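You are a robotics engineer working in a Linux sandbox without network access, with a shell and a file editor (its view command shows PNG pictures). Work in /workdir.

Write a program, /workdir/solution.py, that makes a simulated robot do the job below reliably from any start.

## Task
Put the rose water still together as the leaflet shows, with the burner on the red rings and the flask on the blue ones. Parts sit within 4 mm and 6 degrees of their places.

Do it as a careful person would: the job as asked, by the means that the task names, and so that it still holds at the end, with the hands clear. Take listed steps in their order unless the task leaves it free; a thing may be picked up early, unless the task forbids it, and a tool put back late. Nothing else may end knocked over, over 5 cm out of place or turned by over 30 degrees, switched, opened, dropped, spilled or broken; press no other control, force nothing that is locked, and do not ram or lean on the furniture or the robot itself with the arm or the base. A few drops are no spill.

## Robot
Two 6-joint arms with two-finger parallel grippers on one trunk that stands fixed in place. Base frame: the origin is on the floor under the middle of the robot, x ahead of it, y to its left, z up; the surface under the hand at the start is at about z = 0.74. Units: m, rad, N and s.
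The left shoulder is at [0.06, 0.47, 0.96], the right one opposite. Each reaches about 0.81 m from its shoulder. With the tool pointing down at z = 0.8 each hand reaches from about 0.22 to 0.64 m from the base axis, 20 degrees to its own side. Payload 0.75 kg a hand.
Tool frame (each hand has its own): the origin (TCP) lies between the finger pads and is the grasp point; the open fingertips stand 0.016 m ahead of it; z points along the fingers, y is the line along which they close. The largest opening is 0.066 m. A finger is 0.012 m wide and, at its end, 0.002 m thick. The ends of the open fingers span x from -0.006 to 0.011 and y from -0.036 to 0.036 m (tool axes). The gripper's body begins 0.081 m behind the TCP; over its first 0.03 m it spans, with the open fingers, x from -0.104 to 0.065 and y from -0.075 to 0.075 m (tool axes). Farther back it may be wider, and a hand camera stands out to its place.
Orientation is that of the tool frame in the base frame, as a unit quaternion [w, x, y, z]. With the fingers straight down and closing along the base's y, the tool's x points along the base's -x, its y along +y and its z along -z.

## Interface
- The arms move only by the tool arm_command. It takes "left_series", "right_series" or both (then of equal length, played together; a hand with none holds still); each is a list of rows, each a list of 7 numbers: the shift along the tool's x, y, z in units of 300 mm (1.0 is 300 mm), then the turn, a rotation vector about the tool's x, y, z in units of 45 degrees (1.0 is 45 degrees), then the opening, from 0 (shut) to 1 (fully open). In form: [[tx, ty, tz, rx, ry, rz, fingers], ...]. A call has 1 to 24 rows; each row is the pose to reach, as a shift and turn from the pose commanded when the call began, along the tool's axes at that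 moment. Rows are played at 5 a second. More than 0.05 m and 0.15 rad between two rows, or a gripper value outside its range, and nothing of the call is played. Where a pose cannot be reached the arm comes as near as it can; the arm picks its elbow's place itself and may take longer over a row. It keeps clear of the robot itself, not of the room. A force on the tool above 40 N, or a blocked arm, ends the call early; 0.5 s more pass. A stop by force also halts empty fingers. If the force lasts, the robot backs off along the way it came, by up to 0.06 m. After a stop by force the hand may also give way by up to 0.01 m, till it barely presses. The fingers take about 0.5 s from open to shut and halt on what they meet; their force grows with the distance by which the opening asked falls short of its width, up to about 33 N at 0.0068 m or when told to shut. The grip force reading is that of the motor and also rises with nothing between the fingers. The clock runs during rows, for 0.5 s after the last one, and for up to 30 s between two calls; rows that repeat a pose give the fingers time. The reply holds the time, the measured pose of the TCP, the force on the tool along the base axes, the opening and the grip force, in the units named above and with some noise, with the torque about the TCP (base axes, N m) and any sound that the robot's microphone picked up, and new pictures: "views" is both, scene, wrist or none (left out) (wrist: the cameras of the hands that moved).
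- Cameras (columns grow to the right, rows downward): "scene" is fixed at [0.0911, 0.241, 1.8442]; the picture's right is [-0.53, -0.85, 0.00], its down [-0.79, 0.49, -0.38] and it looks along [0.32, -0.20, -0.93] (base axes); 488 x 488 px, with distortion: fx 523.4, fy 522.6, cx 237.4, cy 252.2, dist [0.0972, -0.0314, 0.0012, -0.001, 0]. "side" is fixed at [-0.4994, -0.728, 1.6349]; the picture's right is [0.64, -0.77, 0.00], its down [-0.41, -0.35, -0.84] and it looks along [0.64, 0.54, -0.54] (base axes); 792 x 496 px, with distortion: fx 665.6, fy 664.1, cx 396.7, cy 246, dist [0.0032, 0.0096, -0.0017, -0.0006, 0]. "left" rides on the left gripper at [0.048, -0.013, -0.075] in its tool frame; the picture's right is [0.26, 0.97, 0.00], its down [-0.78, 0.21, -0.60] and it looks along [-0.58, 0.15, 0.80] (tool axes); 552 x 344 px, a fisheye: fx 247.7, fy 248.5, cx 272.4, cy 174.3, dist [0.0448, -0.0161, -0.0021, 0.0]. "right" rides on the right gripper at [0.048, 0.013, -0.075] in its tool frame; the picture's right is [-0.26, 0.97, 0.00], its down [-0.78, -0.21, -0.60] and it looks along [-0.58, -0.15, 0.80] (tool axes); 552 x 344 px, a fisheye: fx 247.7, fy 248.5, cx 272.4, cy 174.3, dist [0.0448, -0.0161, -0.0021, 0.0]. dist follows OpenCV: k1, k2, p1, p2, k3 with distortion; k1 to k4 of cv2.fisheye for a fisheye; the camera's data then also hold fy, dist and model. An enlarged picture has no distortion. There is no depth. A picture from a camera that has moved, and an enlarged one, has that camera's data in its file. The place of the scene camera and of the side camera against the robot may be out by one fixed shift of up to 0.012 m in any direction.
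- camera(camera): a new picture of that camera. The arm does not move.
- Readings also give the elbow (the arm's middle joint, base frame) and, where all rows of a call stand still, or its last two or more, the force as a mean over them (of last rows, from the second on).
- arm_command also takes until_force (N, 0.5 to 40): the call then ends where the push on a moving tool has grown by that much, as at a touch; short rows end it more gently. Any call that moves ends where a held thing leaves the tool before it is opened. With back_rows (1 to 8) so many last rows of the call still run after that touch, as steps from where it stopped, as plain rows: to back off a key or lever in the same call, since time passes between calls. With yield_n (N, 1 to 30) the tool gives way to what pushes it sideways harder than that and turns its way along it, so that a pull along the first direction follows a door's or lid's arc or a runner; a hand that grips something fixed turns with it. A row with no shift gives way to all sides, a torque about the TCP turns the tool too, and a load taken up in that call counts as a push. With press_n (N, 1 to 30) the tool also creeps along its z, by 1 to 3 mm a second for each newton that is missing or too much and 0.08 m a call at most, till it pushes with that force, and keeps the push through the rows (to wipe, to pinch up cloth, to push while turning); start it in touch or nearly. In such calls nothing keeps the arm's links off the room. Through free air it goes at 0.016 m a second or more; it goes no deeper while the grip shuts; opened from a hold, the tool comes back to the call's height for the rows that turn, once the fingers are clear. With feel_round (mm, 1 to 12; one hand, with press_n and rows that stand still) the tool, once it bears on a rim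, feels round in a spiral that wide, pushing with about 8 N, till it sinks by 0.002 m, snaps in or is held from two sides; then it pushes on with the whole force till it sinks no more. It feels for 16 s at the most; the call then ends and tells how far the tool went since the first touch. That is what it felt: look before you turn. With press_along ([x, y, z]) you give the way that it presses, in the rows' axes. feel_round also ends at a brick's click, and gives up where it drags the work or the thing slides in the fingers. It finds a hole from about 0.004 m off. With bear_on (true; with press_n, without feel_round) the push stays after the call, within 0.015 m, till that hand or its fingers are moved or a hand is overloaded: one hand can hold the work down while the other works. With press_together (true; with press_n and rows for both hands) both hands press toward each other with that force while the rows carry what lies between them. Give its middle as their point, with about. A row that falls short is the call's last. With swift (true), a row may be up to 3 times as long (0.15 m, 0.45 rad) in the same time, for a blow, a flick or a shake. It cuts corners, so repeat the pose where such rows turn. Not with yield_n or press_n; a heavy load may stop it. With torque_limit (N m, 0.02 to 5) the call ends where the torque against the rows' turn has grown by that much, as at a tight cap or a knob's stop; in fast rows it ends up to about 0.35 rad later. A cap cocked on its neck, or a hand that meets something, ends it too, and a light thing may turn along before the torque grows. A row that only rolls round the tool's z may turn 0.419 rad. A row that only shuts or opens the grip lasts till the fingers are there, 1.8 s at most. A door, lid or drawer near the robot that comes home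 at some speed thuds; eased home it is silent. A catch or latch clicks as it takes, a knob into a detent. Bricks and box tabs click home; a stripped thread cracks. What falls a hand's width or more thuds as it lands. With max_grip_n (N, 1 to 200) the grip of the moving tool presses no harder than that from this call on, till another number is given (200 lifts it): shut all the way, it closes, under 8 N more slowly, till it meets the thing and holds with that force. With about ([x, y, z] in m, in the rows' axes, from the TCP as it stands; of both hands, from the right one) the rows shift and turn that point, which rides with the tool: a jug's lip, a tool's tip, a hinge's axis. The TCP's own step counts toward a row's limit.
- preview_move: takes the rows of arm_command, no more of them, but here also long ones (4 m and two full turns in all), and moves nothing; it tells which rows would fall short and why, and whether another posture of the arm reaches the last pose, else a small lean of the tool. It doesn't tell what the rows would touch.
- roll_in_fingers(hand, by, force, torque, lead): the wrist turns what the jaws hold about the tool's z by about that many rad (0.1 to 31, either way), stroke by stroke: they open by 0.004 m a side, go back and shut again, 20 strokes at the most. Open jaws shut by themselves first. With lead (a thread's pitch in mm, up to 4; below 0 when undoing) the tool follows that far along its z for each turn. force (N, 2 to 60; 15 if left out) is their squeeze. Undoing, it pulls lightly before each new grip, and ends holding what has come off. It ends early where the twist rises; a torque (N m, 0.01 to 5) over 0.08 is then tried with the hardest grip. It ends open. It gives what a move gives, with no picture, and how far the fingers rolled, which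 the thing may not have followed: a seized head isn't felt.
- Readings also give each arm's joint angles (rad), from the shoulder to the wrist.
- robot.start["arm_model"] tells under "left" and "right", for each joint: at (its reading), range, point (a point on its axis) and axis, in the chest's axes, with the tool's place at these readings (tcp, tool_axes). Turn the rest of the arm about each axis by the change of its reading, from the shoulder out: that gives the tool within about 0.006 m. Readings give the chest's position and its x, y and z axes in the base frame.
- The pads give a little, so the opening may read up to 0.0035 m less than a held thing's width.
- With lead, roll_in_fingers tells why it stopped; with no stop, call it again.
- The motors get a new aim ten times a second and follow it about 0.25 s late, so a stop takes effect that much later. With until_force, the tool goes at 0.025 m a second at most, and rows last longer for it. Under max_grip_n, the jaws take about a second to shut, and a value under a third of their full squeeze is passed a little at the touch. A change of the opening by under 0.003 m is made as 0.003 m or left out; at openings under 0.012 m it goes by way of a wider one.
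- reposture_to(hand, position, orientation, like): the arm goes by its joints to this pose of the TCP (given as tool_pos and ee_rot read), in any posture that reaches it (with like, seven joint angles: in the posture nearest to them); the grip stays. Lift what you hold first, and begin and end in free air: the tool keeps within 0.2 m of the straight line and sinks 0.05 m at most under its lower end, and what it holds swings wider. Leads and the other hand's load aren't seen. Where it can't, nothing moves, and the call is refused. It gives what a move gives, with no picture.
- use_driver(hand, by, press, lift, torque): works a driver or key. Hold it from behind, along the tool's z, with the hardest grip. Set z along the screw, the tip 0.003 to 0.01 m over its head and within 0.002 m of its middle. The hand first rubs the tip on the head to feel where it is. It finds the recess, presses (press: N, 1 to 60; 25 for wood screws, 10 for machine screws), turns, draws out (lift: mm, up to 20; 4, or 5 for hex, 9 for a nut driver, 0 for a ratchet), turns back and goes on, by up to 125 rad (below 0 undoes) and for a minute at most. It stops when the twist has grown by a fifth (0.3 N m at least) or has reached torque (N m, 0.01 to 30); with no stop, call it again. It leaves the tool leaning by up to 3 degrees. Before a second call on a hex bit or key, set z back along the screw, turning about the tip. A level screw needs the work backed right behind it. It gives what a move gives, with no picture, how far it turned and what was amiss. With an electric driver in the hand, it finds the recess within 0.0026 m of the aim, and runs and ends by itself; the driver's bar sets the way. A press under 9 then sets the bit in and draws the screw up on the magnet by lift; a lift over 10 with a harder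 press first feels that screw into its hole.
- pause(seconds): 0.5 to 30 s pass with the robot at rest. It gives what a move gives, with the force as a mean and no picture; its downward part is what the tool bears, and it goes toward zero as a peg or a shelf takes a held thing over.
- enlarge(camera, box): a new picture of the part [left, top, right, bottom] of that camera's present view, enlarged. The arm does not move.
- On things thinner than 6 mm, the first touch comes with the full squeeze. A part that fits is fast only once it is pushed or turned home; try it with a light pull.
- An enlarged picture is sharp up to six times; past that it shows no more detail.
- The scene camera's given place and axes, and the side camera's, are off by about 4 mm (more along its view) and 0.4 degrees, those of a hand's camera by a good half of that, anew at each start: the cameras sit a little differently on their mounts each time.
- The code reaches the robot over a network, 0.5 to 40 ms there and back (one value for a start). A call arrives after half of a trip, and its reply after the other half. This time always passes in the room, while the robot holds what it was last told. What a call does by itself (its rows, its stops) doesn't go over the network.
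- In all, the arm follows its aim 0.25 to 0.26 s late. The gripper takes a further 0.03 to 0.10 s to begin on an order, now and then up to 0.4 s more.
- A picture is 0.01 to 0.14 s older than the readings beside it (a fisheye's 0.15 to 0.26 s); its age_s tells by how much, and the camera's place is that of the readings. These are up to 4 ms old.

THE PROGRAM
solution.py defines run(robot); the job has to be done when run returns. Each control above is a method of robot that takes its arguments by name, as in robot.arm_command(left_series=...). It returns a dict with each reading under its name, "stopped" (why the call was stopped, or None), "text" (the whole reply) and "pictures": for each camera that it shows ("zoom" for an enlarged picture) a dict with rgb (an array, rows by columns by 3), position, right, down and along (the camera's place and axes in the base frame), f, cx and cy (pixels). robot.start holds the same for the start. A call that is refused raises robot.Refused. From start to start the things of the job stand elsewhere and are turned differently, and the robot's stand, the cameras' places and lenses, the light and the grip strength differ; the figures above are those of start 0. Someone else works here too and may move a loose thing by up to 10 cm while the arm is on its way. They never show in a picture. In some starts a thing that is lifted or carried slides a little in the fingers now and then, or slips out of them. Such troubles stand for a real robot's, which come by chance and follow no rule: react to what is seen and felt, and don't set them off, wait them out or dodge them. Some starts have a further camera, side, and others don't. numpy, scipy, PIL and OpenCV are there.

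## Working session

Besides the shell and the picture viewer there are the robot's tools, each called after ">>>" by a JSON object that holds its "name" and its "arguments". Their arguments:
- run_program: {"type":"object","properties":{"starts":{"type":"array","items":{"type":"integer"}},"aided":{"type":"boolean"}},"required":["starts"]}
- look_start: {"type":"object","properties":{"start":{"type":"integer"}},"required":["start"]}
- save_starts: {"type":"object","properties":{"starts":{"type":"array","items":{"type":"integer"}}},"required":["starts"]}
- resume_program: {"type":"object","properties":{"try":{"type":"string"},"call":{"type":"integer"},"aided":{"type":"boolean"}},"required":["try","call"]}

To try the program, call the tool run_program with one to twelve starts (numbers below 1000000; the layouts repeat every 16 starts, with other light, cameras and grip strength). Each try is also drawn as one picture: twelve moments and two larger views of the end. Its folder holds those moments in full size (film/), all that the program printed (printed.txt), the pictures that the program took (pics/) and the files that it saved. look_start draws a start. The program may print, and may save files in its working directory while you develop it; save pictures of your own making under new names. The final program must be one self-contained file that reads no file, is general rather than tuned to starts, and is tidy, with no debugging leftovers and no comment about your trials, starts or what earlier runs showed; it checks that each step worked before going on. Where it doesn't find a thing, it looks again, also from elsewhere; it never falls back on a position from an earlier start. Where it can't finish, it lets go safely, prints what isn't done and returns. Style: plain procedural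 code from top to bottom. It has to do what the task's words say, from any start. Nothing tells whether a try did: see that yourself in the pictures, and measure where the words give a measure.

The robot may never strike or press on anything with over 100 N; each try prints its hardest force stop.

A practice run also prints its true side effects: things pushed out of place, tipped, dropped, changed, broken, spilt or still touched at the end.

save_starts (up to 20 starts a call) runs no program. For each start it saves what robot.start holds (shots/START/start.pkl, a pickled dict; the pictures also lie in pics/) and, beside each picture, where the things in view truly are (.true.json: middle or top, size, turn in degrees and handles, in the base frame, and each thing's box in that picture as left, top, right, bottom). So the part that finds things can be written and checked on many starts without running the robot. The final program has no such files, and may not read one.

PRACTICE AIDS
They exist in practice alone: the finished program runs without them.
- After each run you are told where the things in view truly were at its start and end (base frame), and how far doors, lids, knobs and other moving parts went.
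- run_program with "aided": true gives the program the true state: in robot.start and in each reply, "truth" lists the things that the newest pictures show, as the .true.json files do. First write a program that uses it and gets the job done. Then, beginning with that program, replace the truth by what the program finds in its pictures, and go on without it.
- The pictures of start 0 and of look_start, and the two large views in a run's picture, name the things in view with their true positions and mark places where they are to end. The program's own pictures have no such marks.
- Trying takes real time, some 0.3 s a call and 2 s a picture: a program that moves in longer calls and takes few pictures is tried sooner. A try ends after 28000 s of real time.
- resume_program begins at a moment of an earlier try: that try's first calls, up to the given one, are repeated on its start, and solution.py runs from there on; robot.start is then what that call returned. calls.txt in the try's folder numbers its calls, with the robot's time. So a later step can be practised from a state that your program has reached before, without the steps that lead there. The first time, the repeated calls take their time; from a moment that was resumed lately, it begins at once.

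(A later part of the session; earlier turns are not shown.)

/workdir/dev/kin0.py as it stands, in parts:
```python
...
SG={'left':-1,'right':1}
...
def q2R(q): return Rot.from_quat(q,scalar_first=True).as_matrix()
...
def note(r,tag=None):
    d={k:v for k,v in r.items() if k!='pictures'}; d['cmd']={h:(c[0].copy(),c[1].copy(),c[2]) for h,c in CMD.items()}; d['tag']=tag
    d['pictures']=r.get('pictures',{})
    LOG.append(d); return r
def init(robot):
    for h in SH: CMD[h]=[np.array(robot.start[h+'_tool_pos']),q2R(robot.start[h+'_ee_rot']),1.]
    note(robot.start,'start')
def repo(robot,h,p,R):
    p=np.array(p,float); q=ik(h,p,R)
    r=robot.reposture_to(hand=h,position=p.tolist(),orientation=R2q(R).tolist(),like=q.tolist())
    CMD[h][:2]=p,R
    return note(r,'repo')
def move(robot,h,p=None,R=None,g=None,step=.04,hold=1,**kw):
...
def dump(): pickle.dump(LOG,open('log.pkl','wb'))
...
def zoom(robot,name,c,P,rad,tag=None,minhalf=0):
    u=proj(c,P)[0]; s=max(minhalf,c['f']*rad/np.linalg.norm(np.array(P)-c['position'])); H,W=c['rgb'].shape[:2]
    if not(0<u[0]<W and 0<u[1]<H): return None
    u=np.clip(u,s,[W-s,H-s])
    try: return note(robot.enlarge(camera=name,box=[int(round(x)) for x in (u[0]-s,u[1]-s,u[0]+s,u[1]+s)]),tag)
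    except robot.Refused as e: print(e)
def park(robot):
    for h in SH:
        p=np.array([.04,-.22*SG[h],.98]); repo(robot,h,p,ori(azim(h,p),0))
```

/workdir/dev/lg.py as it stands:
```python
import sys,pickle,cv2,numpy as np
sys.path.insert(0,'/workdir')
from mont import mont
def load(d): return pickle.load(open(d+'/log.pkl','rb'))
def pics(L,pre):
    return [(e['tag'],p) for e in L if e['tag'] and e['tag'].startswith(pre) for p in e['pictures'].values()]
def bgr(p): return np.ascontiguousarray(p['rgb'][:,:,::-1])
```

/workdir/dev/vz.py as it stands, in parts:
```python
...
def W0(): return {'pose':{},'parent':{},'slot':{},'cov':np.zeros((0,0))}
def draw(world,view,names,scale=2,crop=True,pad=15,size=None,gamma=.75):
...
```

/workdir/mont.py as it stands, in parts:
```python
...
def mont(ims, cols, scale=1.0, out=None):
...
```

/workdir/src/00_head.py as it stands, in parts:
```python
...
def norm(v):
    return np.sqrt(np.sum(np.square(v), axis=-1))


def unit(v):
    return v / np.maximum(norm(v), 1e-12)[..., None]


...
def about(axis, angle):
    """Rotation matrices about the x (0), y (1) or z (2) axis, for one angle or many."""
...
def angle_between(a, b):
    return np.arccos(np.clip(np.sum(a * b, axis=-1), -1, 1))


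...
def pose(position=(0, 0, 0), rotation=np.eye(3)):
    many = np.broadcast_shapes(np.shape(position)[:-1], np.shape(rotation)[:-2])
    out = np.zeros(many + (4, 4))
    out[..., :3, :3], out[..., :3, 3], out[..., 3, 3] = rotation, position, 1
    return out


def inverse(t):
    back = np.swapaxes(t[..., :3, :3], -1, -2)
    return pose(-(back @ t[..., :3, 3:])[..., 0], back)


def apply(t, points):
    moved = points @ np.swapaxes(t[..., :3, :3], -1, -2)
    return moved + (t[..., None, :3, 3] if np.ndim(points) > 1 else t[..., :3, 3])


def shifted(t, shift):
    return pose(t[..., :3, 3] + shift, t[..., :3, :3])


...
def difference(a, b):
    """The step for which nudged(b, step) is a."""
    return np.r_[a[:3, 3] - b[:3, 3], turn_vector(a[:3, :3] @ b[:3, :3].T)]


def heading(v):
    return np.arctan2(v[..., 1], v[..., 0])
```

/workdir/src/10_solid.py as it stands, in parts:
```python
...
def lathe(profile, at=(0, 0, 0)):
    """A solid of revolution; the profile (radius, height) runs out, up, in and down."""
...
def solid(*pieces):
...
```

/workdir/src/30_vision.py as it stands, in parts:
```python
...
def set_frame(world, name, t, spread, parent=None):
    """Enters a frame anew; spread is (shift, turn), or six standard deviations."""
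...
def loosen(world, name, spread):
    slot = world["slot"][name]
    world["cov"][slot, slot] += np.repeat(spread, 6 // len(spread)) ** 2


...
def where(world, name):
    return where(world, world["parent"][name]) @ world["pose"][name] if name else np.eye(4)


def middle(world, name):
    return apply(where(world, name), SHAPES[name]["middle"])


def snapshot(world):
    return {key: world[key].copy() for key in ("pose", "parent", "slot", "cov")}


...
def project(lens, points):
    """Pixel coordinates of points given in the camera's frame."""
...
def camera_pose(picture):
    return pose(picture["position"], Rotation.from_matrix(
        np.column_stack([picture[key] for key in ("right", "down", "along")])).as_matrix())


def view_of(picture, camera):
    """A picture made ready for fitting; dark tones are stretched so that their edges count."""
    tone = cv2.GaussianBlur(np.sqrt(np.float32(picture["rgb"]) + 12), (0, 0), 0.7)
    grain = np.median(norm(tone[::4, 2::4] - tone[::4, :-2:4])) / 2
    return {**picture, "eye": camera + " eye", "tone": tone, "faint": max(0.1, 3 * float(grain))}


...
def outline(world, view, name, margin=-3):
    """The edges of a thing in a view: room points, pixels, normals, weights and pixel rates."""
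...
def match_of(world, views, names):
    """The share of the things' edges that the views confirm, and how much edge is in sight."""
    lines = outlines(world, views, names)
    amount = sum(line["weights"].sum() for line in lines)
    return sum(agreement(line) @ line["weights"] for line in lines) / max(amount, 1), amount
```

View /workdir/v/a.png

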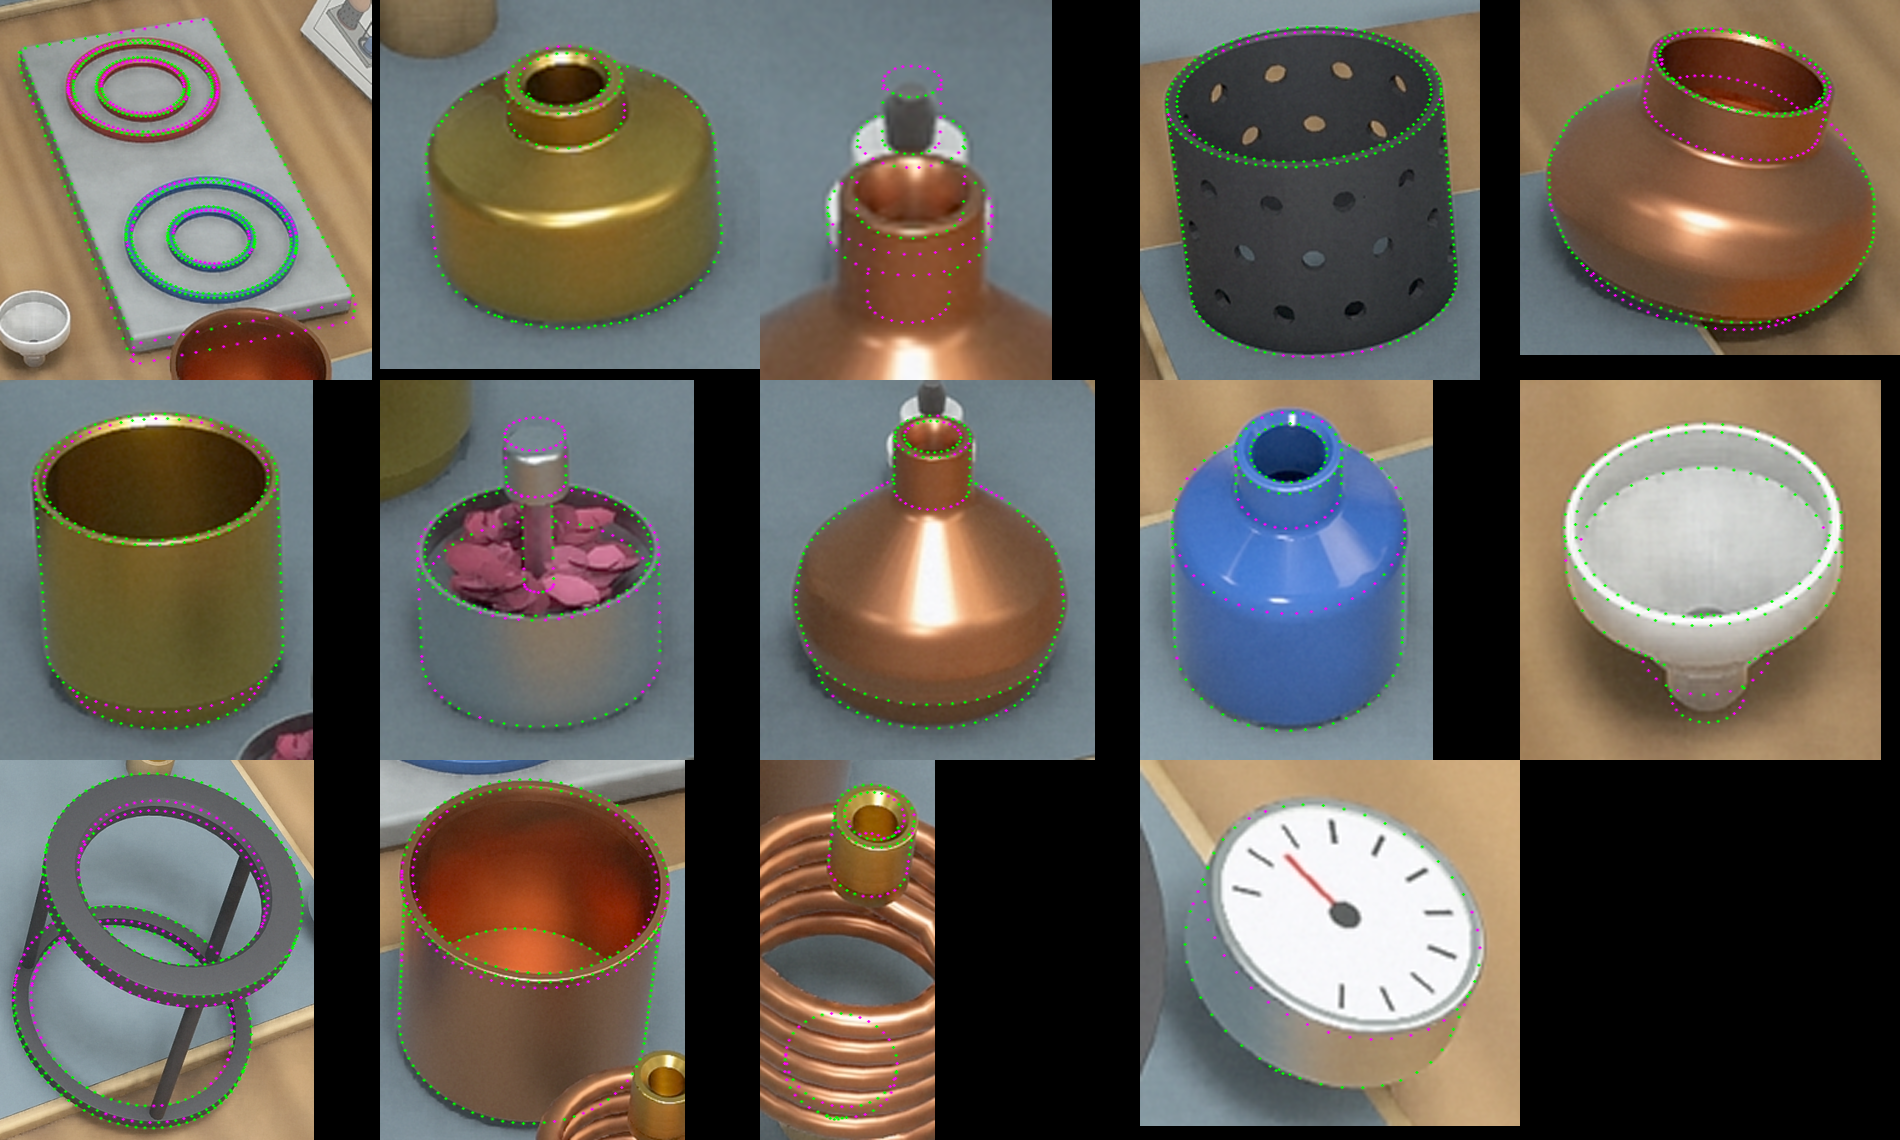

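```bash
cd /workdir; cat > src/15_dist.py <<'EOF'
def distance(shape, points):
    """How far the points (in the solid's frame) lie outside the solid."""
    out = np.ones(len(points))
    for at, profile in shape["lathes"]:
        r = norm(points[:, :2] - at[:2])[:, None] - profile[:, 0]
        z = (points[:, 2] - at[2])[:, None] - profile[:, 1]
        dr, dz = (np.roll(profile, -1, axis=0) - profile).T
        part = np.clip((r * dr + z * dz) / (dr * dr + dz * dz), 0, 1)
        gap = np.sqrt(np.min((r - part * dr) ** 2 + (z - part * dz) ** 2, axis=1))
        inside = np.sum(((z < 0) != (z < dz)) & ((r * dz < z * dr) == (dz > 0)), axis=1) % 2
        out = np.minimum(out, np.where(inside, -gap, gap))
    rods = shape["rods"]
    if len(rods):
        along = points @ rods[:, 3:6].T - np.sum(rods[:, :3] * rods[:, 3:6], axis=1)
        square = (norm(points)[:, None] ** 2 - 2 * points @ rods[:, :3].T + norm(rods[:, :3]) ** 2
                  - along ** 2 + (along - np.clip(along, 0, rods[:, 6])) ** 2)
        out = np.minimum(out, np.min(np.sqrt(np.abs(square)) - rods[:, 7], axis=1))
    for planes in shape["blocks"]:
        out = np.minimum(out, np.max(points @ planes[:, :3].T + planes[:, 3], axis=1))
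    return out


EOF
cat > src/25_arm.py <<'EOF'
# ---------------------------------------------------------------- the arms' geometry
# Joint angles are kept as six numbers, with the left arm's turned to the right arm's sense.

SHOULDER = {"left": np.array([0.06, 0.47, 0.96]), "right": np.array([0.06, -0.47, 0.96])}
SENSE = {"left": np.array([-1, 1, 1, -1, 1, -1]), "right": np.ones(6)}
UPPER_ARM, UPPER_ARM_BEND, FOREARM, HAND_LENGTH = 0.30585, 0.19595, 0.3, 0.1997
WIDEST = 0.066
JOINT_LOW = np.array([-2.2, -1.2, 0.45, -1.9, 0.3, -2.85])
JOINT_HIGH = np.array([2.2, 1.13, 2.95, 1.9, 2.1, 2.85])


def links(hand, q):
    """The six joints' points and axes, and the tool's pose."""
    waist = about(2, q[..., 0])
    upper = waist @ about(1, q[..., 1] + UPPER_ARM_BEND)
    fore = waist @ about(1, q[..., 1] + q[..., 2]) @ about(2, q[..., 3])
    tool = fore @ about(1, q[..., 4]) @ about(2, q[..., 5])
    elbow = SHOULDER[hand] + UPPER_ARM * upper[..., 2]
    wrist = elbow + FOREARM * fore[..., 2]
    shoulder = np.broadcast_to(SHOULDER[hand], elbow.shape)
    points = np.stack([shoulder, shoulder, elbow, wrist, wrist, wrist], axis=-2)
    axes = np.stack([waist[..., 2], waist[..., 1], waist[..., 1], fore[..., 2], fore[..., 1],
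                     tool[..., 2]], axis=-2)
    return points, axes, pose(wrist + HAND_LENGTH * tool[..., 2], tool)


def tool_at(hand, q):
    return links(hand, q)[2]


def jacobian(hand, q):
    points, axes, tool = links(hand, q)
    return np.vstack([np.cross(axes, tool[:3, 3] - points).T, axes.T])


def joints_for(hand, t):
    """Joint angles for tool poses; the arm comes out stretched where one is too far."""
    wrist = t[..., :3, 3] - HAND_LENGTH * t[..., :3, 2] - SHOULDER[hand]
    far = np.clip(norm(wrist), 0.05, UPPER_ARM + FOREARM - 1e-5)
    waist = heading(wrist)
    shoulder = (np.arctan2(norm(wrist[..., :2]), wrist[..., 2]) - UPPER_ARM_BEND
                - np.arccos((UPPER_ARM ** 2 + far ** 2 - FOREARM ** 2) / (2 * UPPER_ARM * far)))
    elbow = (np.pi + UPPER_ARM_BEND
             - np.arccos((UPPER_ARM ** 2 + FOREARM ** 2 - far ** 2) / (2 * UPPER_ARM * FOREARM)))
    m = about(1, -shoulder - elbow) @ about(2, -waist) @ t[..., :3, :3]
    return np.stack([waist, shoulder, elbow, np.arctan2(m[..., 1, 2], m[..., 0, 2]),
                     np.arccos(np.clip(m[..., 2, 2], -1, 1)),
                     np.arctan2(m[..., 2, 1], -m[..., 2, 0])], axis=-1)


def leeway(hand, t):
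    """How far (rad) the joints stay inside their easy range at these tool poses."""
    q = joints_for(hand, t)
    return np.minimum(q - JOINT_LOW, JOINT_HIGH - q).min(axis=-1)


def hand_balls(opening):
    """Balls (x, y, z, radius in the tool's frame) that fill the fingers and the gripper."""
    balls = []
    for z, low, high, inset, r, count in (
            (15, -5, 10, 0, 1.3, 4), (10, -6, 10, 0, 2.1, 4), (4, -8, 11, 0, 3.3, 3),
            (-4, -11, 12, 0.5, 4.7, 3), (-14, -15, 13, 2, 6.2, 3), (-26, -19, 15, 3.5, 8, 3),
            (-40, -24, 18, 5, 10, 3), (-56, -31, 25, 7, 11, 3), (-70, -31, 25, 7, 11, 3)):
        balls += [(x, side * (opening / 2 / MM + inset + r), z, r)
                  for x in np.linspace(low + r, high - r, count) for side in (-1, 1)]
    balls += [(x, y, -92, 19) for x in (-21, 11) for y in (-60, -30, 0, 30, 60)]
    balls += [(x, y, -86, 15) for x in (32, 52) for y in (-13, 13)]
    balls += [(-88, 0, -116, 33), (-50, 0, -120, 22), (-8, 0, -125, 36), (0, 0, -160, 36),
              (0, 0, -200, 38)]
    return np.array(balls) * MM


EOF
cat > src/35_space.py <<'EOF'
def clearance(world, points, radii, names):
    """The least gap, up to 3 cm, between each set of balls and the table or the named things."""
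    radii = np.broadcast_to(radii, points.shape[:-1])
    gaps = np.minimum(points[..., 2] - radii - TABLE, 0.03)
    for name in names:
        near = norm(points - middle(world, name)) - radii - SHAPES[name]["radius"] < gaps
        if near.any():
            local = apply(inverse(where(world, name)), points[near])
            gaps[near] = np.minimum(gaps[near], distance(SHAPES[name], local) - radii[near])
    return gaps.min(axis=-1)


EOF
cat > dev/e5.py <<'EOF'
NM={'still base':'base','spirit burner':'burner','wick holder':'wick','stove ring':'stove','copper boiler':'boiler','brass column':'column','petal basket':'basket','onion dome':'dome','blue flask':'flask','small funnel':'funnel','tripod':'tripod','cooling bucket':'bucket','cooling coil':'coil','swan neck pipe':'pipe','thermometer':'thermometer'}
def run(robot):
    init(robot); park(robot); rng=np.random.default_rng(int(robot.start['left_tool_pos'][0]*1e4))
    r=note(robot.camera(camera='scene'),'scene'); sc=r['pictures']['scene']
    T={NM[t['name']]:t for t in robot.start['truth']+r['truth'] if 'board' not in t['name']}
    for x in (.34,.6):
        for y in (-.42,-.14,.14,.42): zoom(robot,'scene',sc,[x,y,.76],.2,'tile')
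    sd=robot.start['pictures']['side']
    for n,t in T.items():
        zoom(robot,'scene',sc,t['centre'],max(t['size'])*.55+.02,'scene:'+n,38)
        zoom(robot,'side',sd,t['centre'],max(t['size'])*.55+.02,'side:'+n,40)
    for h in HANDS:
        c=robot.start['pictures'][h]; mount=inverse(pose(robot.start[h+'_tool_pos'],q2R(robot.start[h+'_ee_rot'])))@camera_pose(c)
        for n in T:
            if (T[n]['centre'][1]-.1)*SG[h]>0 and n!='base': continue
            w={'pose':{},'parent':{},'slot':{},'cov':np.zeros((0,0))}
            for k,t in T.items():
                s=np.array(t['size'])*500; f,tp=t['foot_top_z']; rr=s[0] if t['tilt']<30 else np.hypot(s[0],s[2])
                SHAPES[k]=solid(lathe([(0,0),(rr,0),(rr,(tp-.74)*1e3),(0,(tp-.74)*1e3)])) if k not in('pipe','base') else solid(box((-s[0],s[0]),(-s[1],s[1]),(0,(tp-.74)*1e3)))
                set_frame(w,k,pose([*t['centre'][:2],.74],about(2,t['yaw']*DEG)),(0,0))
            P=np.array(T[n]['centre']); N=1500
            az=rng.uniform(-np.pi,np.pi,N); tilt=rng.uniform(.5,1.05,N) if LOW else rng.uniform(0,.6,N); el=np.pi/2-tilt-.55; d=rng.uniform(.15,.22,N)+max(T[n]['size'])*.3-(0 if LOW else .02)
            R=about(2,az)@about(1,np.pi-tilt)
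            if not LOW: R=R@about(2,rng.uniform(-1.5,1.5,N))
            look=R@unit(-mount[:3,3]); tp=pose(P-look*d[:,None]-R@mount[:3,3],R); B=hand_balls(.066)
            ok=(leeway(h,tp)>0)&(leeway(h,shifted(tp,UP*.08))>0)&(leeway(h,shifted(tp,UP*.16))>0)
            pts=apply(tp,B[:,:3]); ok&=(clearance(w,pts,B[:,3],list(T))>.022)&(pts[...,1].max(1)<.58)&((pts[...,2]-B[:,3]).min(1)>.78)
            ok&=~((pts[...,0]>T['pipe']['centre'][0]+.0)&(abs(pts[...,1]-.05)<.3)).any(1)&~((pts[...,1]<-.42)&(pts[...,2]<.85)).any(1)
            eyes=apply(tp,mount[:3,3]); line=eyes[:,None]+(P-[0,0,T[n]['size'][2]/3]-eyes)[:,None]*np.linspace(0,1,20)[:,None]
            vis=clearance(w,line+UP*.0,np.linspace(0,1,20)*min(.03,T[n]['size'][0]/2),[k for k in T if k!=n])
            sc_=np.where(ok,(tilt-3*d+40*np.minimum(vis,0)) if LOW else rng.uniform(0,1,N),-99); i=np.argmax(sc_)
            if not ok[i]: continue
            p=tp[i,:3,3].copy(); hi=p+UP*np.clip(.95-p[2],0.02,.16)
            try: repo(robot,h,hi,R[i])
            except robot.Refused as e: print(str(e)[:100]); continue
            r=move(robot,h,p,hold=2); r=note(robot.camera(camera=h),h+':raw:'+n)
            for t in r['truth']:
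                if t['name'] in NM: T[NM[t['name']]]=t
            zoom(robot,h,r['pictures'][h],P,max(T[n]['size'])*.6+.017,h+':zoom:'+n,46)
            move(robot,h,hi)
        park(robot)
    dump()
LOW=True
EOF
cat src/*.py dev/kin0.py dev/e5.py > solution.py
```

```text
(no output)
```

>>> {"name": "run_program", "arguments": {"starts": [11,3,8], "aided": true}}

```text
start 11: the program ran to its end; ended at 99 s after 120 calls; force stops 0; side effects: none; picture: runs/011_start11/film.png
truly, at the start (base frame, m): still base middle [0.454, 0.044, 0.751], turned -93.0 degrees; spirit burner middle [0.333, 0.268, 0.767], turned -89.0 degrees; wick holder middle [0.53, 0.332, 0.765], turned -64.0 degrees; stove ring middle [0.343, 0.459, 0.783], turned -58.0 degrees; copper boiler middle [0.601, 0.438, 0.778], turned 10.0 degrees; brass column middle [0.411, 0.357, 0.776], turned -89.0 degrees; petal basket middle [0.428, 0.268, 0.777], turned -89.0 degrees; onion dome middle [0.509, 0.271, 0.779], turned 1.0 degrees; blue flask middle [0.326, -0.16, 0.775], turned 85.0 degrees; small funnel middle [0.335, -0.066, 0.757], turned -6.0 degrees; tripod middle [0.46, -0.378, 0.795], turned 164.0 degrees; cooling bucket middle [0.411, -0.17, 0.785], turned -88.0 degrees; cooling coil middle [0.403, -0.27, 0.803], turned -88.0 degrees; swan neck pipe middle [0.519, -0.216, 0.797], turned -88.0 degrees; thermometer middle [0.552, -0.373, 0.764], turned -80.0 degrees; boiler board middle [0.436, 0.363, 0.752], turned -89.0 degrees
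truly, at the end (base frame, m): still base middle [0.454, 0.044, 0.751], turned -93.0 degrees; spirit burner middle [0.333, 0.268, 0.767], turned -89.0 degrees; wick holder middle [0.53, 0.332, 0.765], turned -64.0 degrees; stove ring middle [0.343, 0.459, 0.783], turned -58.0 degrees; copper boiler middle [0.601, 0.438, 0.778], turned 10.0 degrees; brass column middle [0.411, 0.357, 0.776], turned -89.0 degrees; petal basket middle [0.428, 0.268, 0.777], turned -89.0 degrees; onion dome middle [0.509, 0.271, 0.779], turned 1.0 degrees; blue flask middle [0.326, -0.16, 0.775], turned 85.0 degrees; small funnel middle [0.335, -0.066, 0.757], turned -6.0 degrees; tripod middle [0.46, -0.378, 0.795], turned 164.0 degrees; cooling bucket middle [0.411, -0.17, 0.785], turned -88.0 degrees; cooling coil middle [0.403, -0.27, 0.803], turned -88.0 degrees; swan neck pipe middle [0.519, -0.216, 0.797], turned -88.0 degrees; thermometer middle [0.552, -0.373, 0.764], turned -80.0 degrees; cooler board middle [0.408, -0.262, 0.771], turned -88.0 degrees
-16 is not a number from 0 to 344
-29 is not a number from 0 to 344

start 3: the program ran to its end; ended at 83 s after 120 calls; force stops 0; side effects: none; picture: runs/011_start3/film.png
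truly, at the start (base frame, m): still base middle [0.539, 0.042, 0.751], turned -91.0 degrees; spirit burner middle [0.384, 0.254, 0.767], turned -91.0 degrees; wick holder middle [0.33, 0.247, 0.755], turned -7.0 degrees; stove ring middle [0.402, 0.466, 0.783], turned -151.0 degrees; copper boiler middle [0.559, 0.476, 0.782], turned 140.0 degrees; brass column middle [0.574, 0.361, 0.776], turned 6.0 degrees; petal basket middle [0.462, 0.321, 0.777], turned -174.0 degrees; onion dome middle [0.579, 0.277, 0.779], turned -91.0 degrees; blue flask middle [0.361, -0.155, 0.775], turned -11.0 degrees; small funnel middle [0.335, -0.237, 0.757], turned 133.0 degrees; tripod middle [0.476, -0.278, 0.795], turned -10.0 degrees; cooling bucket middle [0.366, -0.058, 0.775], turned -148.0 degrees; cooling coil middle [0.384, -0.476, 0.771], turned 1.0 degrees; swan neck pipe middle [0.6, -0.219, 0.797], turned -90.0 degrees; thermometer middle [0.706, -0.314, 0.755], turned 33.0 degrees; boiler board middle [0.491, 0.344, 0.752], turned -91.0 degrees
truly, at the end (base frame, m): still base middle [0.539, 0.042, 0.751], turned -91.0 degrees; spirit burner middle [0.384, 0.254, 0.767], turned -91.0 degrees; wick holder middle [0.33, 0.247, 0.755], turned -7.0 degrees; stove ring middle [0.402, 0.466, 0.783], turned -151.0 degrees; copper boiler middle [0.559, 0.476, 0.782], turned 140.0 degrees; brass column middle [0.574, 0.361, 0.776], turned 6.0 degrees; petal basket middle [0.462, 0.321, 0.777], turned -174.0 degrees; onion dome middle [0.579, 0.277, 0.779], turned -91.0 degrees; blue flask middle [0.361, -0.155, 0.775], turned -11.0 degrees; small funnel middle [0.335, -0.237, 0.757], turned 133.0 degrees; tripod middle [0.476, -0.278, 0.795], turned -10.0 degrees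; cooling bucket middle [0.366, -0.058, 0.775], turned -148.0 degrees; cooling coil middle [0.384, -0.476, 0.771], turned 1.0 degrees; swan neck pipe middle [0.6, -0.219, 0.797], turned -90.0 degrees; thermometer middle [0.706, -0.314, 0.755], turned 33.0 degrees
-1 is not a number from 0 to 344

start 8: the program ran to its end; ended at 93 s after 125 calls; force stops 0; side effects: none; picture: runs/011_start8/film.png
truly, at the start (base frame, m): still base middle [0.478, 0.051, 0.751], turned -90.0 degrees; spirit burner middle [0.312, 0.237, 0.767], turned 18.0 degrees; wick holder middle [0.437, 0.445, 0.765], turned -115.0 degrees; stove ring middle [0.36, 0.493, 0.78], turned 106.0 degrees; copper boiler middle [0.579, 0.424, 0.782], turned 64.0 degrees; brass column middle [0.385, 0.349, 0.776], turned 100.0 degrees; petal basket middle [0.422, 0.245, 0.777], turned -91.0 degrees; onion dome middle [0.502, 0.295, 0.779], turned -56.0 degrees; blue flask middle [0.384, -0.133, 0.775], turned -22.0 degrees; small funnel middle [0.314, -0.104, 0.757], turned -177.0 degrees; tripod middle [0.328, -0.252, 0.795], turned 57.0 degrees; cooling bucket middle [0.48, -0.17, 0.785], turned -81.0 degrees; cooling coil middle [0.483, -0.351, 0.801], turned 61.0 degrees; swan neck pipe middle [0.55, -0.219, 0.797], turned -90.0 degrees; thermometer middle [0.298, -0.353, 0.764], turned 58.0 degrees; boiler board middle [0.433, 0.34, 0.752], turned -91.0 degrees
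truly, at the end (base frame, m): still base middle [0.478, 0.051, 0.751], turned -90.0 degrees; spirit burner middle [0.312, 0.237, 0.767], turned 18.0 degrees; wick holder middle [0.437, 0.445, 0.765], turned -115.0 degrees; stove ring middle [0.36, 0.493, 0.78], turned 106.0 degrees; copper boiler middle [0.579, 0.424, 0.782], turned 64.0 degrees; brass column middle [0.385, 0.349, 0.776], turned 100.0 degrees; petal basket middle [0.422, 0.245, 0.777], turned -91.0 degrees; onion dome middle [0.502, 0.295, 0.779], turned -56.0 degrees; blue flask middle [0.384, -0.133, 0.775], turned -22.0 degrees; small funnel middle [0.314, -0.104, 0.757], turned -177.0 degrees; tripod middle [0.328, -0.252, 0.795], turned 57.0 degrees; cooling bucket middle [0.48, -0.17, 0.785], turned -81.0 degrees; cooling coil middle [0.483, -0.351, 0.801], turned 61.0 degrees; swan neck pipe middle [0.55, -0.219, 0.797], turned -90.0 degrees; thermometer middle [0.298, -0.353, 0.764], turned 58.0 degrees; cooler board middle [0.438, -0.262, 0.771], turned -90.0 degrees
-25 is not a number from 0 to 344
-11 is not a number from 0 to 344
```

```bash
cd /workdir
cat >> dev/vz.py <<'EOF'
def truth_of(L):
    T={}
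    for e in L[::-1]:
        for t in e.get('truth') or []: T[NM[t['name']]]=t
    return T
def put_truth(w,T,names=None):
    for k,t in T.items():
        if k in SHAPES and (names is None or k in names):
            R=about(2,t['yaw']*DEG); set_frame(w,k,pose(t['centre']-R@SHAPES[k]['middle'],R),(.0004,.0004,.0004,.003+t['tilt']*DEG,.003+t['tilt']*DEG,.006))
def rectify(view,eye,O,U,V,ur,vr,s,grid=5,gamma=.75):
    us=ur[0]+(np.arange(int((ur[1]-ur[0])*s))+.0)/s; vs=vr[1]-(np.arange(int((vr[1]-vr[0])*s))+.0)/s
    uu,vv=np.meshgrid(us,vs)
    m=np.float32(project(view,apply(inverse(eye),O+uu.reshape(-1,1)*MM*U+vv.reshape(-1,1)*MM*V))).reshape(*uu.shape,2)
    im=cv2.remap(bgr(view),m,None,cv2.INTER_CUBIC); im=(255*(im/255.)**gamma).astype(np.uint8); ov=im.copy()
    for u in range(-300,300,grid):
        x=int(round((u-ur[0])*s)); y=int(round((vr[1]-u)*s)); c=(255,255,0) if u%(2*grid) else (0,255,0)
        cv2.line(ov,(x,0),(x,9999),c,1); cv2.line(ov,(0,y),(9999,y),c,1)
    im=cv2.addWeighted(im,.7,ov,.3,0)
    for u in range(-300,300,grid*2):
        cv2.putText(im,str(u),(int((u-ur[0])*s)-8,10),0,.38,(0,0,255)); cv2.putText(im,str(u),(0,int((vr[1]-u)*s)+3),0,.38,(0,0,255))
    return im
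def side_rect(w,v,k,size=460,ur=None,vr=None):
    t=where(w,k); eye=where(w,v['eye']); U=unit(np.cross(t[:3,2],eye[:3,3]-t[:3,3]))
    B=SHAPES[k]['balls']; hh=max(B[:,2].max()/2,B[:,0].max())+6; c=B[:,2].max()/2
    ur=ur or (-hh,hh); vr=vr or (c-hh,c+hh)
    im=rectify(v,eye,t[:3,3],U,t[:3,2],ur,vr,size/(ur[1]-ur[0]))
    cv2.putText(im,'%s el%d'%(k,90-angle_between(t[:3,2],unit(eye[:3,3]-middle(w,k)))/DEG),(30,im.shape[0]-5),0,.45,(255,255,255))
    return im
EOF
cat > dev/t3.py <<'EOF'
from vz import *
best={}; DATA=[]
for s in (11,8,3):
    L=load('runs/011_start%d'%s); T=truth_of(L); w=W0(); put_truth(w,T,[k for k in T if T[k]['tilt']<40])
    for cam in ('scene','side'):
        set_frame(w,cam+' eye',camera_pose(L[0]['pictures'][cam]),(.008,.006))
        for tag,c in pics(L,cam+':'):
            k=tag.split(':')[1]
            if k in w['pose']:
                v=view_of(c,cam); loosen(w,cam+' eye',(.0005,0)); fit(w,[v],[k])
    for i,e in enumerate(L):
        if e['tag'] and ':raw:' in e['tag']:
            h,_,k=e['tag'].split(':'); c=e['pictures'][h]; r=L[i-1]
            rd=pose(r[h+'_tool_pos'],Rotation.from_quat(r[h+'_ee_rot'],scalar_first=True).as_matrix())
            w2=snapshot(w); set_frame(w2,h,rd,(.006,.05)); set_frame(w2,h+' eye',inverse(rd)@camera_pose(c),(0,0),h)
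            v=view_of(c,h); names=[n for n in T if n in w['pose'] and n!='coil']; fit(w2,[v],names)
            d=difference(where(w2,h),rd); m=match_of(w2,[v],names)
            print(s,h,k,d[:3]*1e3,rd[:3,:3].T@d[3:]/DEG,'%.2f'%m[0])
            if ':zoom:' in L[i+1]['tag'] and k in w['pose']:
                v=view_of(L[i+1]['pictures']['zoom'],h); loosen(w2,h,(.001,.003)); fit(w2,[v],[k])
                best.setdefault(k,[]).append(side_rect(w2,v,k))
pickle.dump(best,open('v/best.pkl','wb'))
print({k:len(v) for k,v in best.items()})
mont([best[k][min(1,len(best[k])-1)] for k in best if k not in('base','stove')],4,1,'v/a.png')
EOF
python3 dev/t3.py
```

```text
11 left base [ 9.54 14.02 -1.84] [-2.47  0.73 -2.58] 0.38
11 left burner [ 9.48 11.96  5.02] [-2.3  -1.61 -2.82] 0.61
11 left wick [ 5.55 -0.13  4.15] [ 1.91 -2.06 -2.83] 0.31
11 left stove [4.51 6.63 2.38] [-2.03 -4.65 -3.12] 0.61
11 left boiler [10.38 -0.9   1.76] [ 1.78 -3.72 -2.48] 0.56
11 left column [6.3  0.43 4.46] [ 1.07 -3.42 -2.36] 0.49
11 left basket [3.52 8.43 0.46] [-3.07 -0.92 -2.18] 0.51
11 left dome [ 1.14  6.42 -1.05] [-2.53 -0.59 -1.7 ] 0.52
11 right base [-8.39  4.38  0.22] [-0.71 -2.2  -3.62] 0.35
11 right flask [-6.15  7.07  2.31] [-0.47 -0.39 -3.18] 0.64
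11 right funnel [-9.3  -2.13  4.3 ] [-1.28  0.09 -3.72] 0.34
11 right tripod [-10.14   3.08  -0.29] [-1.37 -0.46 -2.99] 0.62
11 right bucket [-2.04  6.75  0.64] [-0.65 -0.64 -2.58] 0.56
11 right coil [-9.79  4.13  5.76] [-0.67 -0.34 -3.07] 0.60
11 right pipe [ 0.27 -3.64 -0.6 ] [ 0.61  0.65 -3.09] 0.48
8 left base [-6.79 -8.78  5.04] [ 3.31 -1.76  1.19] 0.36
8 left burner [  1.1  -10.18   1.13] [ 4.18 -0.95 -0.67] 0.66
8 left wick [ 5.1  -2.67  0.59] [ 3.94 -2.   -0.19] 0.54
8 left stove [  5.   -10.08  -0.59] [1.04 3.06 2.1 ] 0.33
8 left boiler [ -6.4  -14.65   0.29] [2.93 0.11 1.91] 0.48
8 left column [  1.9  -12.38   0.98] [ 3.56 -0.77  0.58] 0.53
8 left basket [ 3.61 -9.72  3.31] [ 3.58 -1.48 -1.2 ] 0.62
8 left dome [ 2.62 -9.36  3.84] [ 3.7  -2.03 -0.9 ] 0.53
8 right base [1.32 3.57 3.82] [ 1.17 -1.12 -1.71] 0.34
8 right flask [12.99 -2.86  5.07] [ 0.92 -1.98 -1.13] 0.43
8 right funnel [ 8.56 -7.81  4.3 ] [ 0.8  -2.37 -1.01] 0.45
8 right tripod [ 9.62 -6.96 10.71] [-0.88 -2.78 -1.02] 0.55
8 right bucket [ 5.37 -8.24  1.68] [ 1.4  -1.9  -0.82] 0.55
8 right coil [ 4.55 -4.32  4.1 ] [ 0.19 -2.4  -1.32] 0.74
8 right pipe [-0.8   4.4  -2.07] [-2.93  0.96 -0.5 ] 0.51
8 right thermometer [15.42 -7.11  3.05] [ 0.63 -2.49 -1.7 ] 0.47
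3 left base [-6.02 -0.02  0.69] [0.87 0.52 0.27] 0.41
3 left burner [-3.99 -5.17 -4.97] [-0.92  1.8   1.39] 0.66
3 left wick [-5.31 -6.13 -3.45] [-0.36  1.95  0.92] 0.52
3 left stove [-5.38 -2.24 -3.28] [-1.25  1.21  0.89] 0.47
3 left boiler [-4.26 -3.36 -2.07] [0.27 1.37 0.4 ] 0.58
3 left column [-3.77 -2.98 -5.26] [-0.15  1.51  1.2 ] 0.53
3 left basket [ 1.08 -2.8  -5.45] [-1.38  1.7   1.97] 0.53
3 left dome [-5.61 -0.54 -4.56] [-0.57  1.05  0.72] 0.53
3 right base [1.59 2.08 3.02] [ 0.73 -1.63  1.58] 0.37
3 right flask [2.58 6.01 3.83] [-1.13 -2.62  1.89] 0.46
3 right funnel [2.16 4.5  4.67] [-1.08 -2.    2.28] 0.52
3 right tripod [4.59 8.87 4.75] [-0.82 -1.51  1.32] 0.51
3 right bucket [3.71 3.16 2.89] [-0.15 -2.4   1.9 ] 0.37
3 right coil [4.51 3.27 2.5 ] [-2.03 -0.69  1.97] 0.83
3 right pipe [6.05 4.12 4.3 ] [ 0.58 -1.69  2.6 ] 0.47
{'burner': 3, 'wick': 3, 'stove': 3, 'boiler': 3, 'column': 3, 'basket': 3, 'dome': 3, 'flask': 3, 'funnel': 3, 'tripod': 3, 'bucket': 3, 'coil': 2, 'thermometer': 1, 'base': 1}
```

View /workdir/v/a.png

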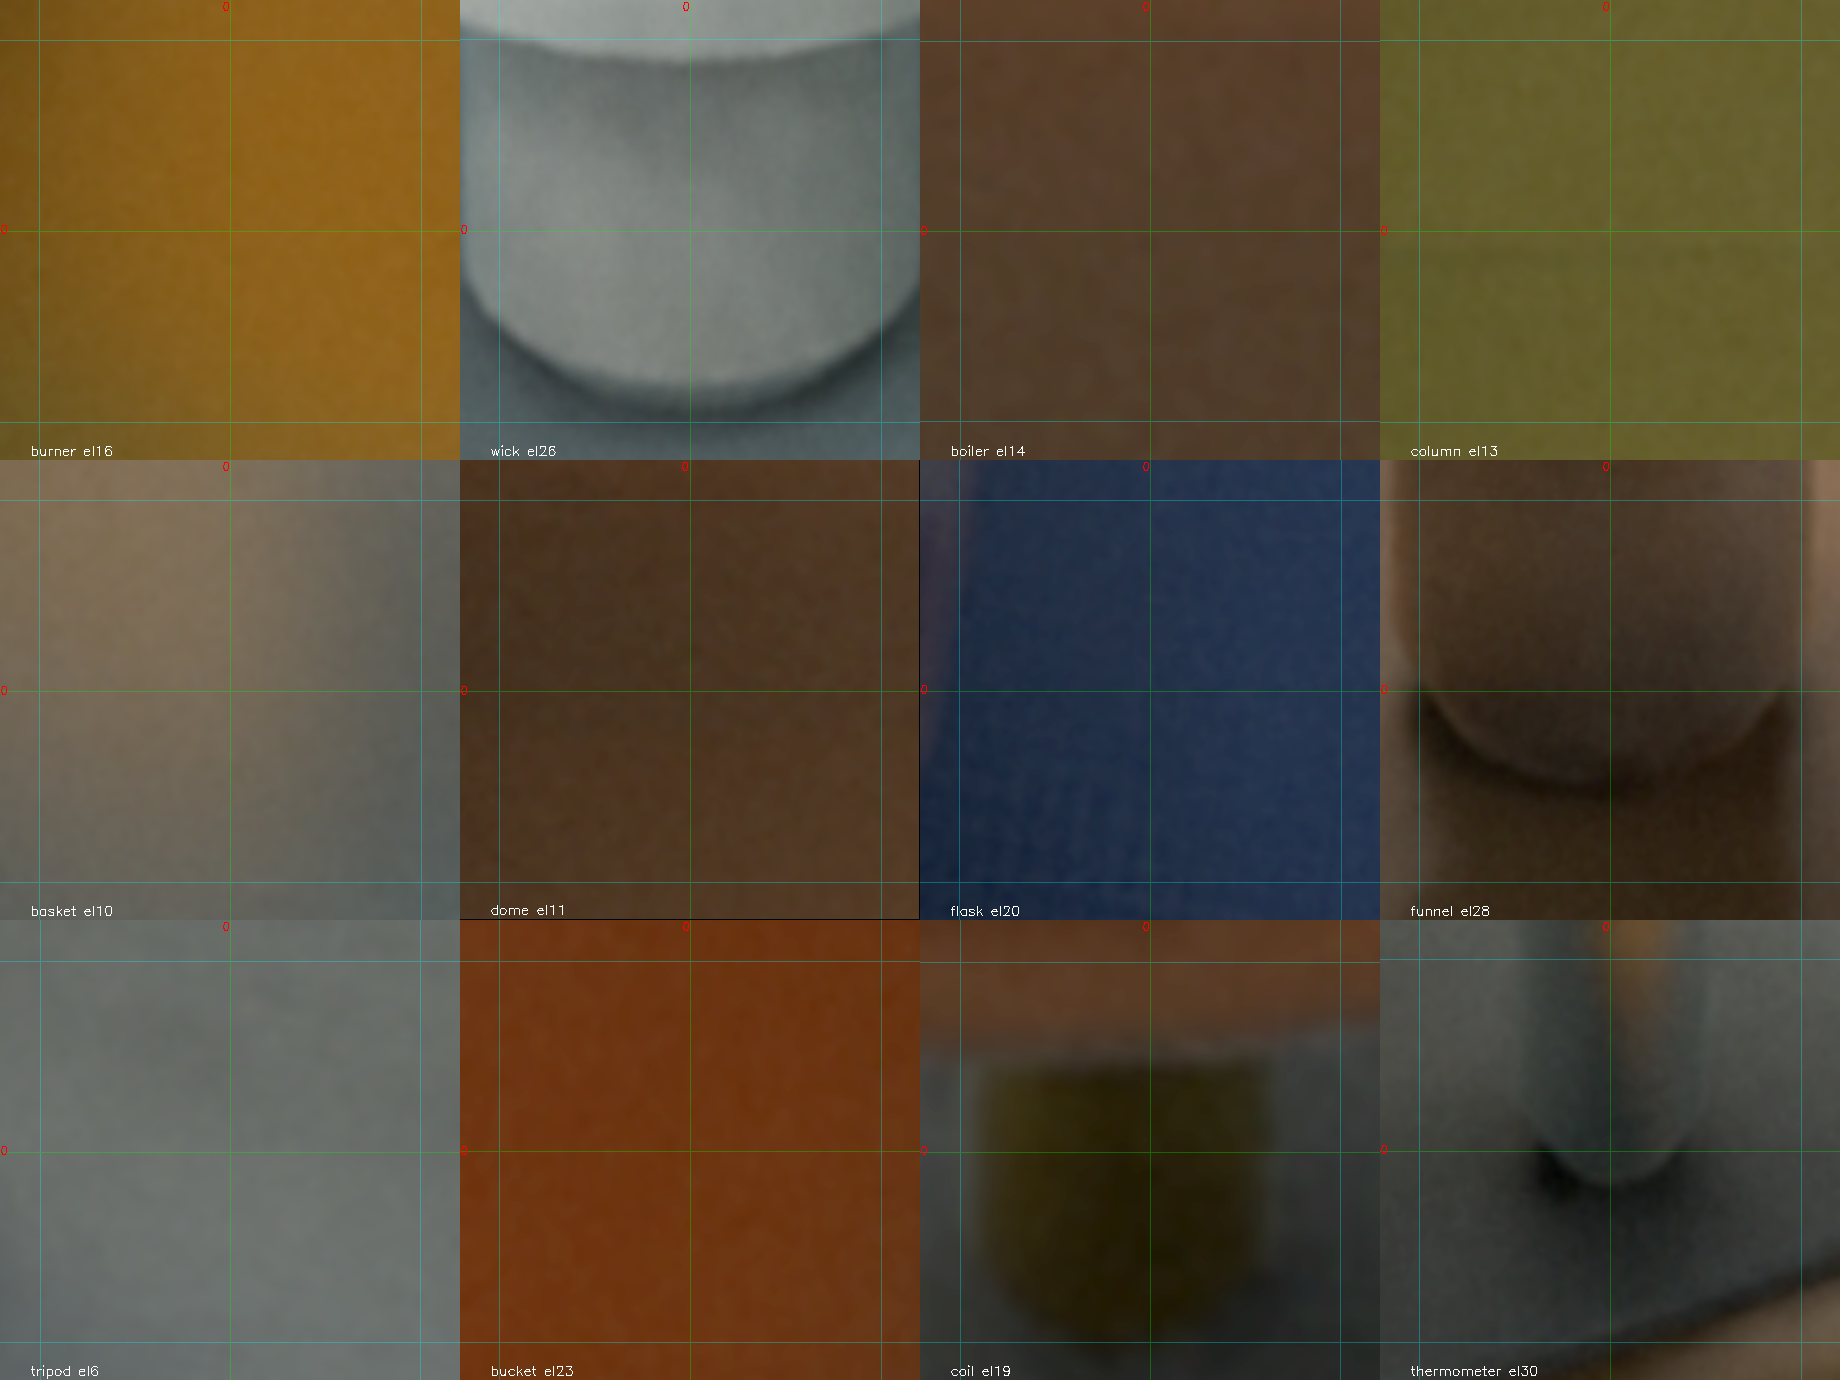

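```bash
cd /workdir; python3 - <<'EOF'
s=open('dev/vz.py').read()
s=s.replace("B=SHAPES[k]['balls']; hh","B=SHAPES[k]['balls']/MM; hh")
s=s.replace("    cv2.putText(im,'%s el%d'","""    P=outline(w,v,k)['points']; n=np.cross(U,t[:3,2]); d=P-eye[:3,3]; Q=eye[:3,3]+d*(((t[:3,3]-eye[:3,3])@n)/(d@n))[:,None]-t[:3,3]; sc=size/(ur[1]-ur[0])
    for q in Q/MM: cv2.circle(im,(int((q@U-ur[0])*sc*16),int((vr[1]-q@t[:3,2])*sc*16)),14,(255,0,255),-1,cv2.LINE_AA,4)
    cv2.putText(im,'%s el%d'""")
open('dev/vz.py','w').write(s)
EOF
python3 dev/t3.py | tail -1
```

```text
{'burner': 3, 'wick': 3, 'stove': 3, 'boiler': 3, 'column': 3, 'basket': 3, 'dome': 3, 'flask': 3, 'funnel': 3, 'tripod': 3, 'bucket': 3, 'coil': 2, 'thermometer': 1, 'base': 1}
```

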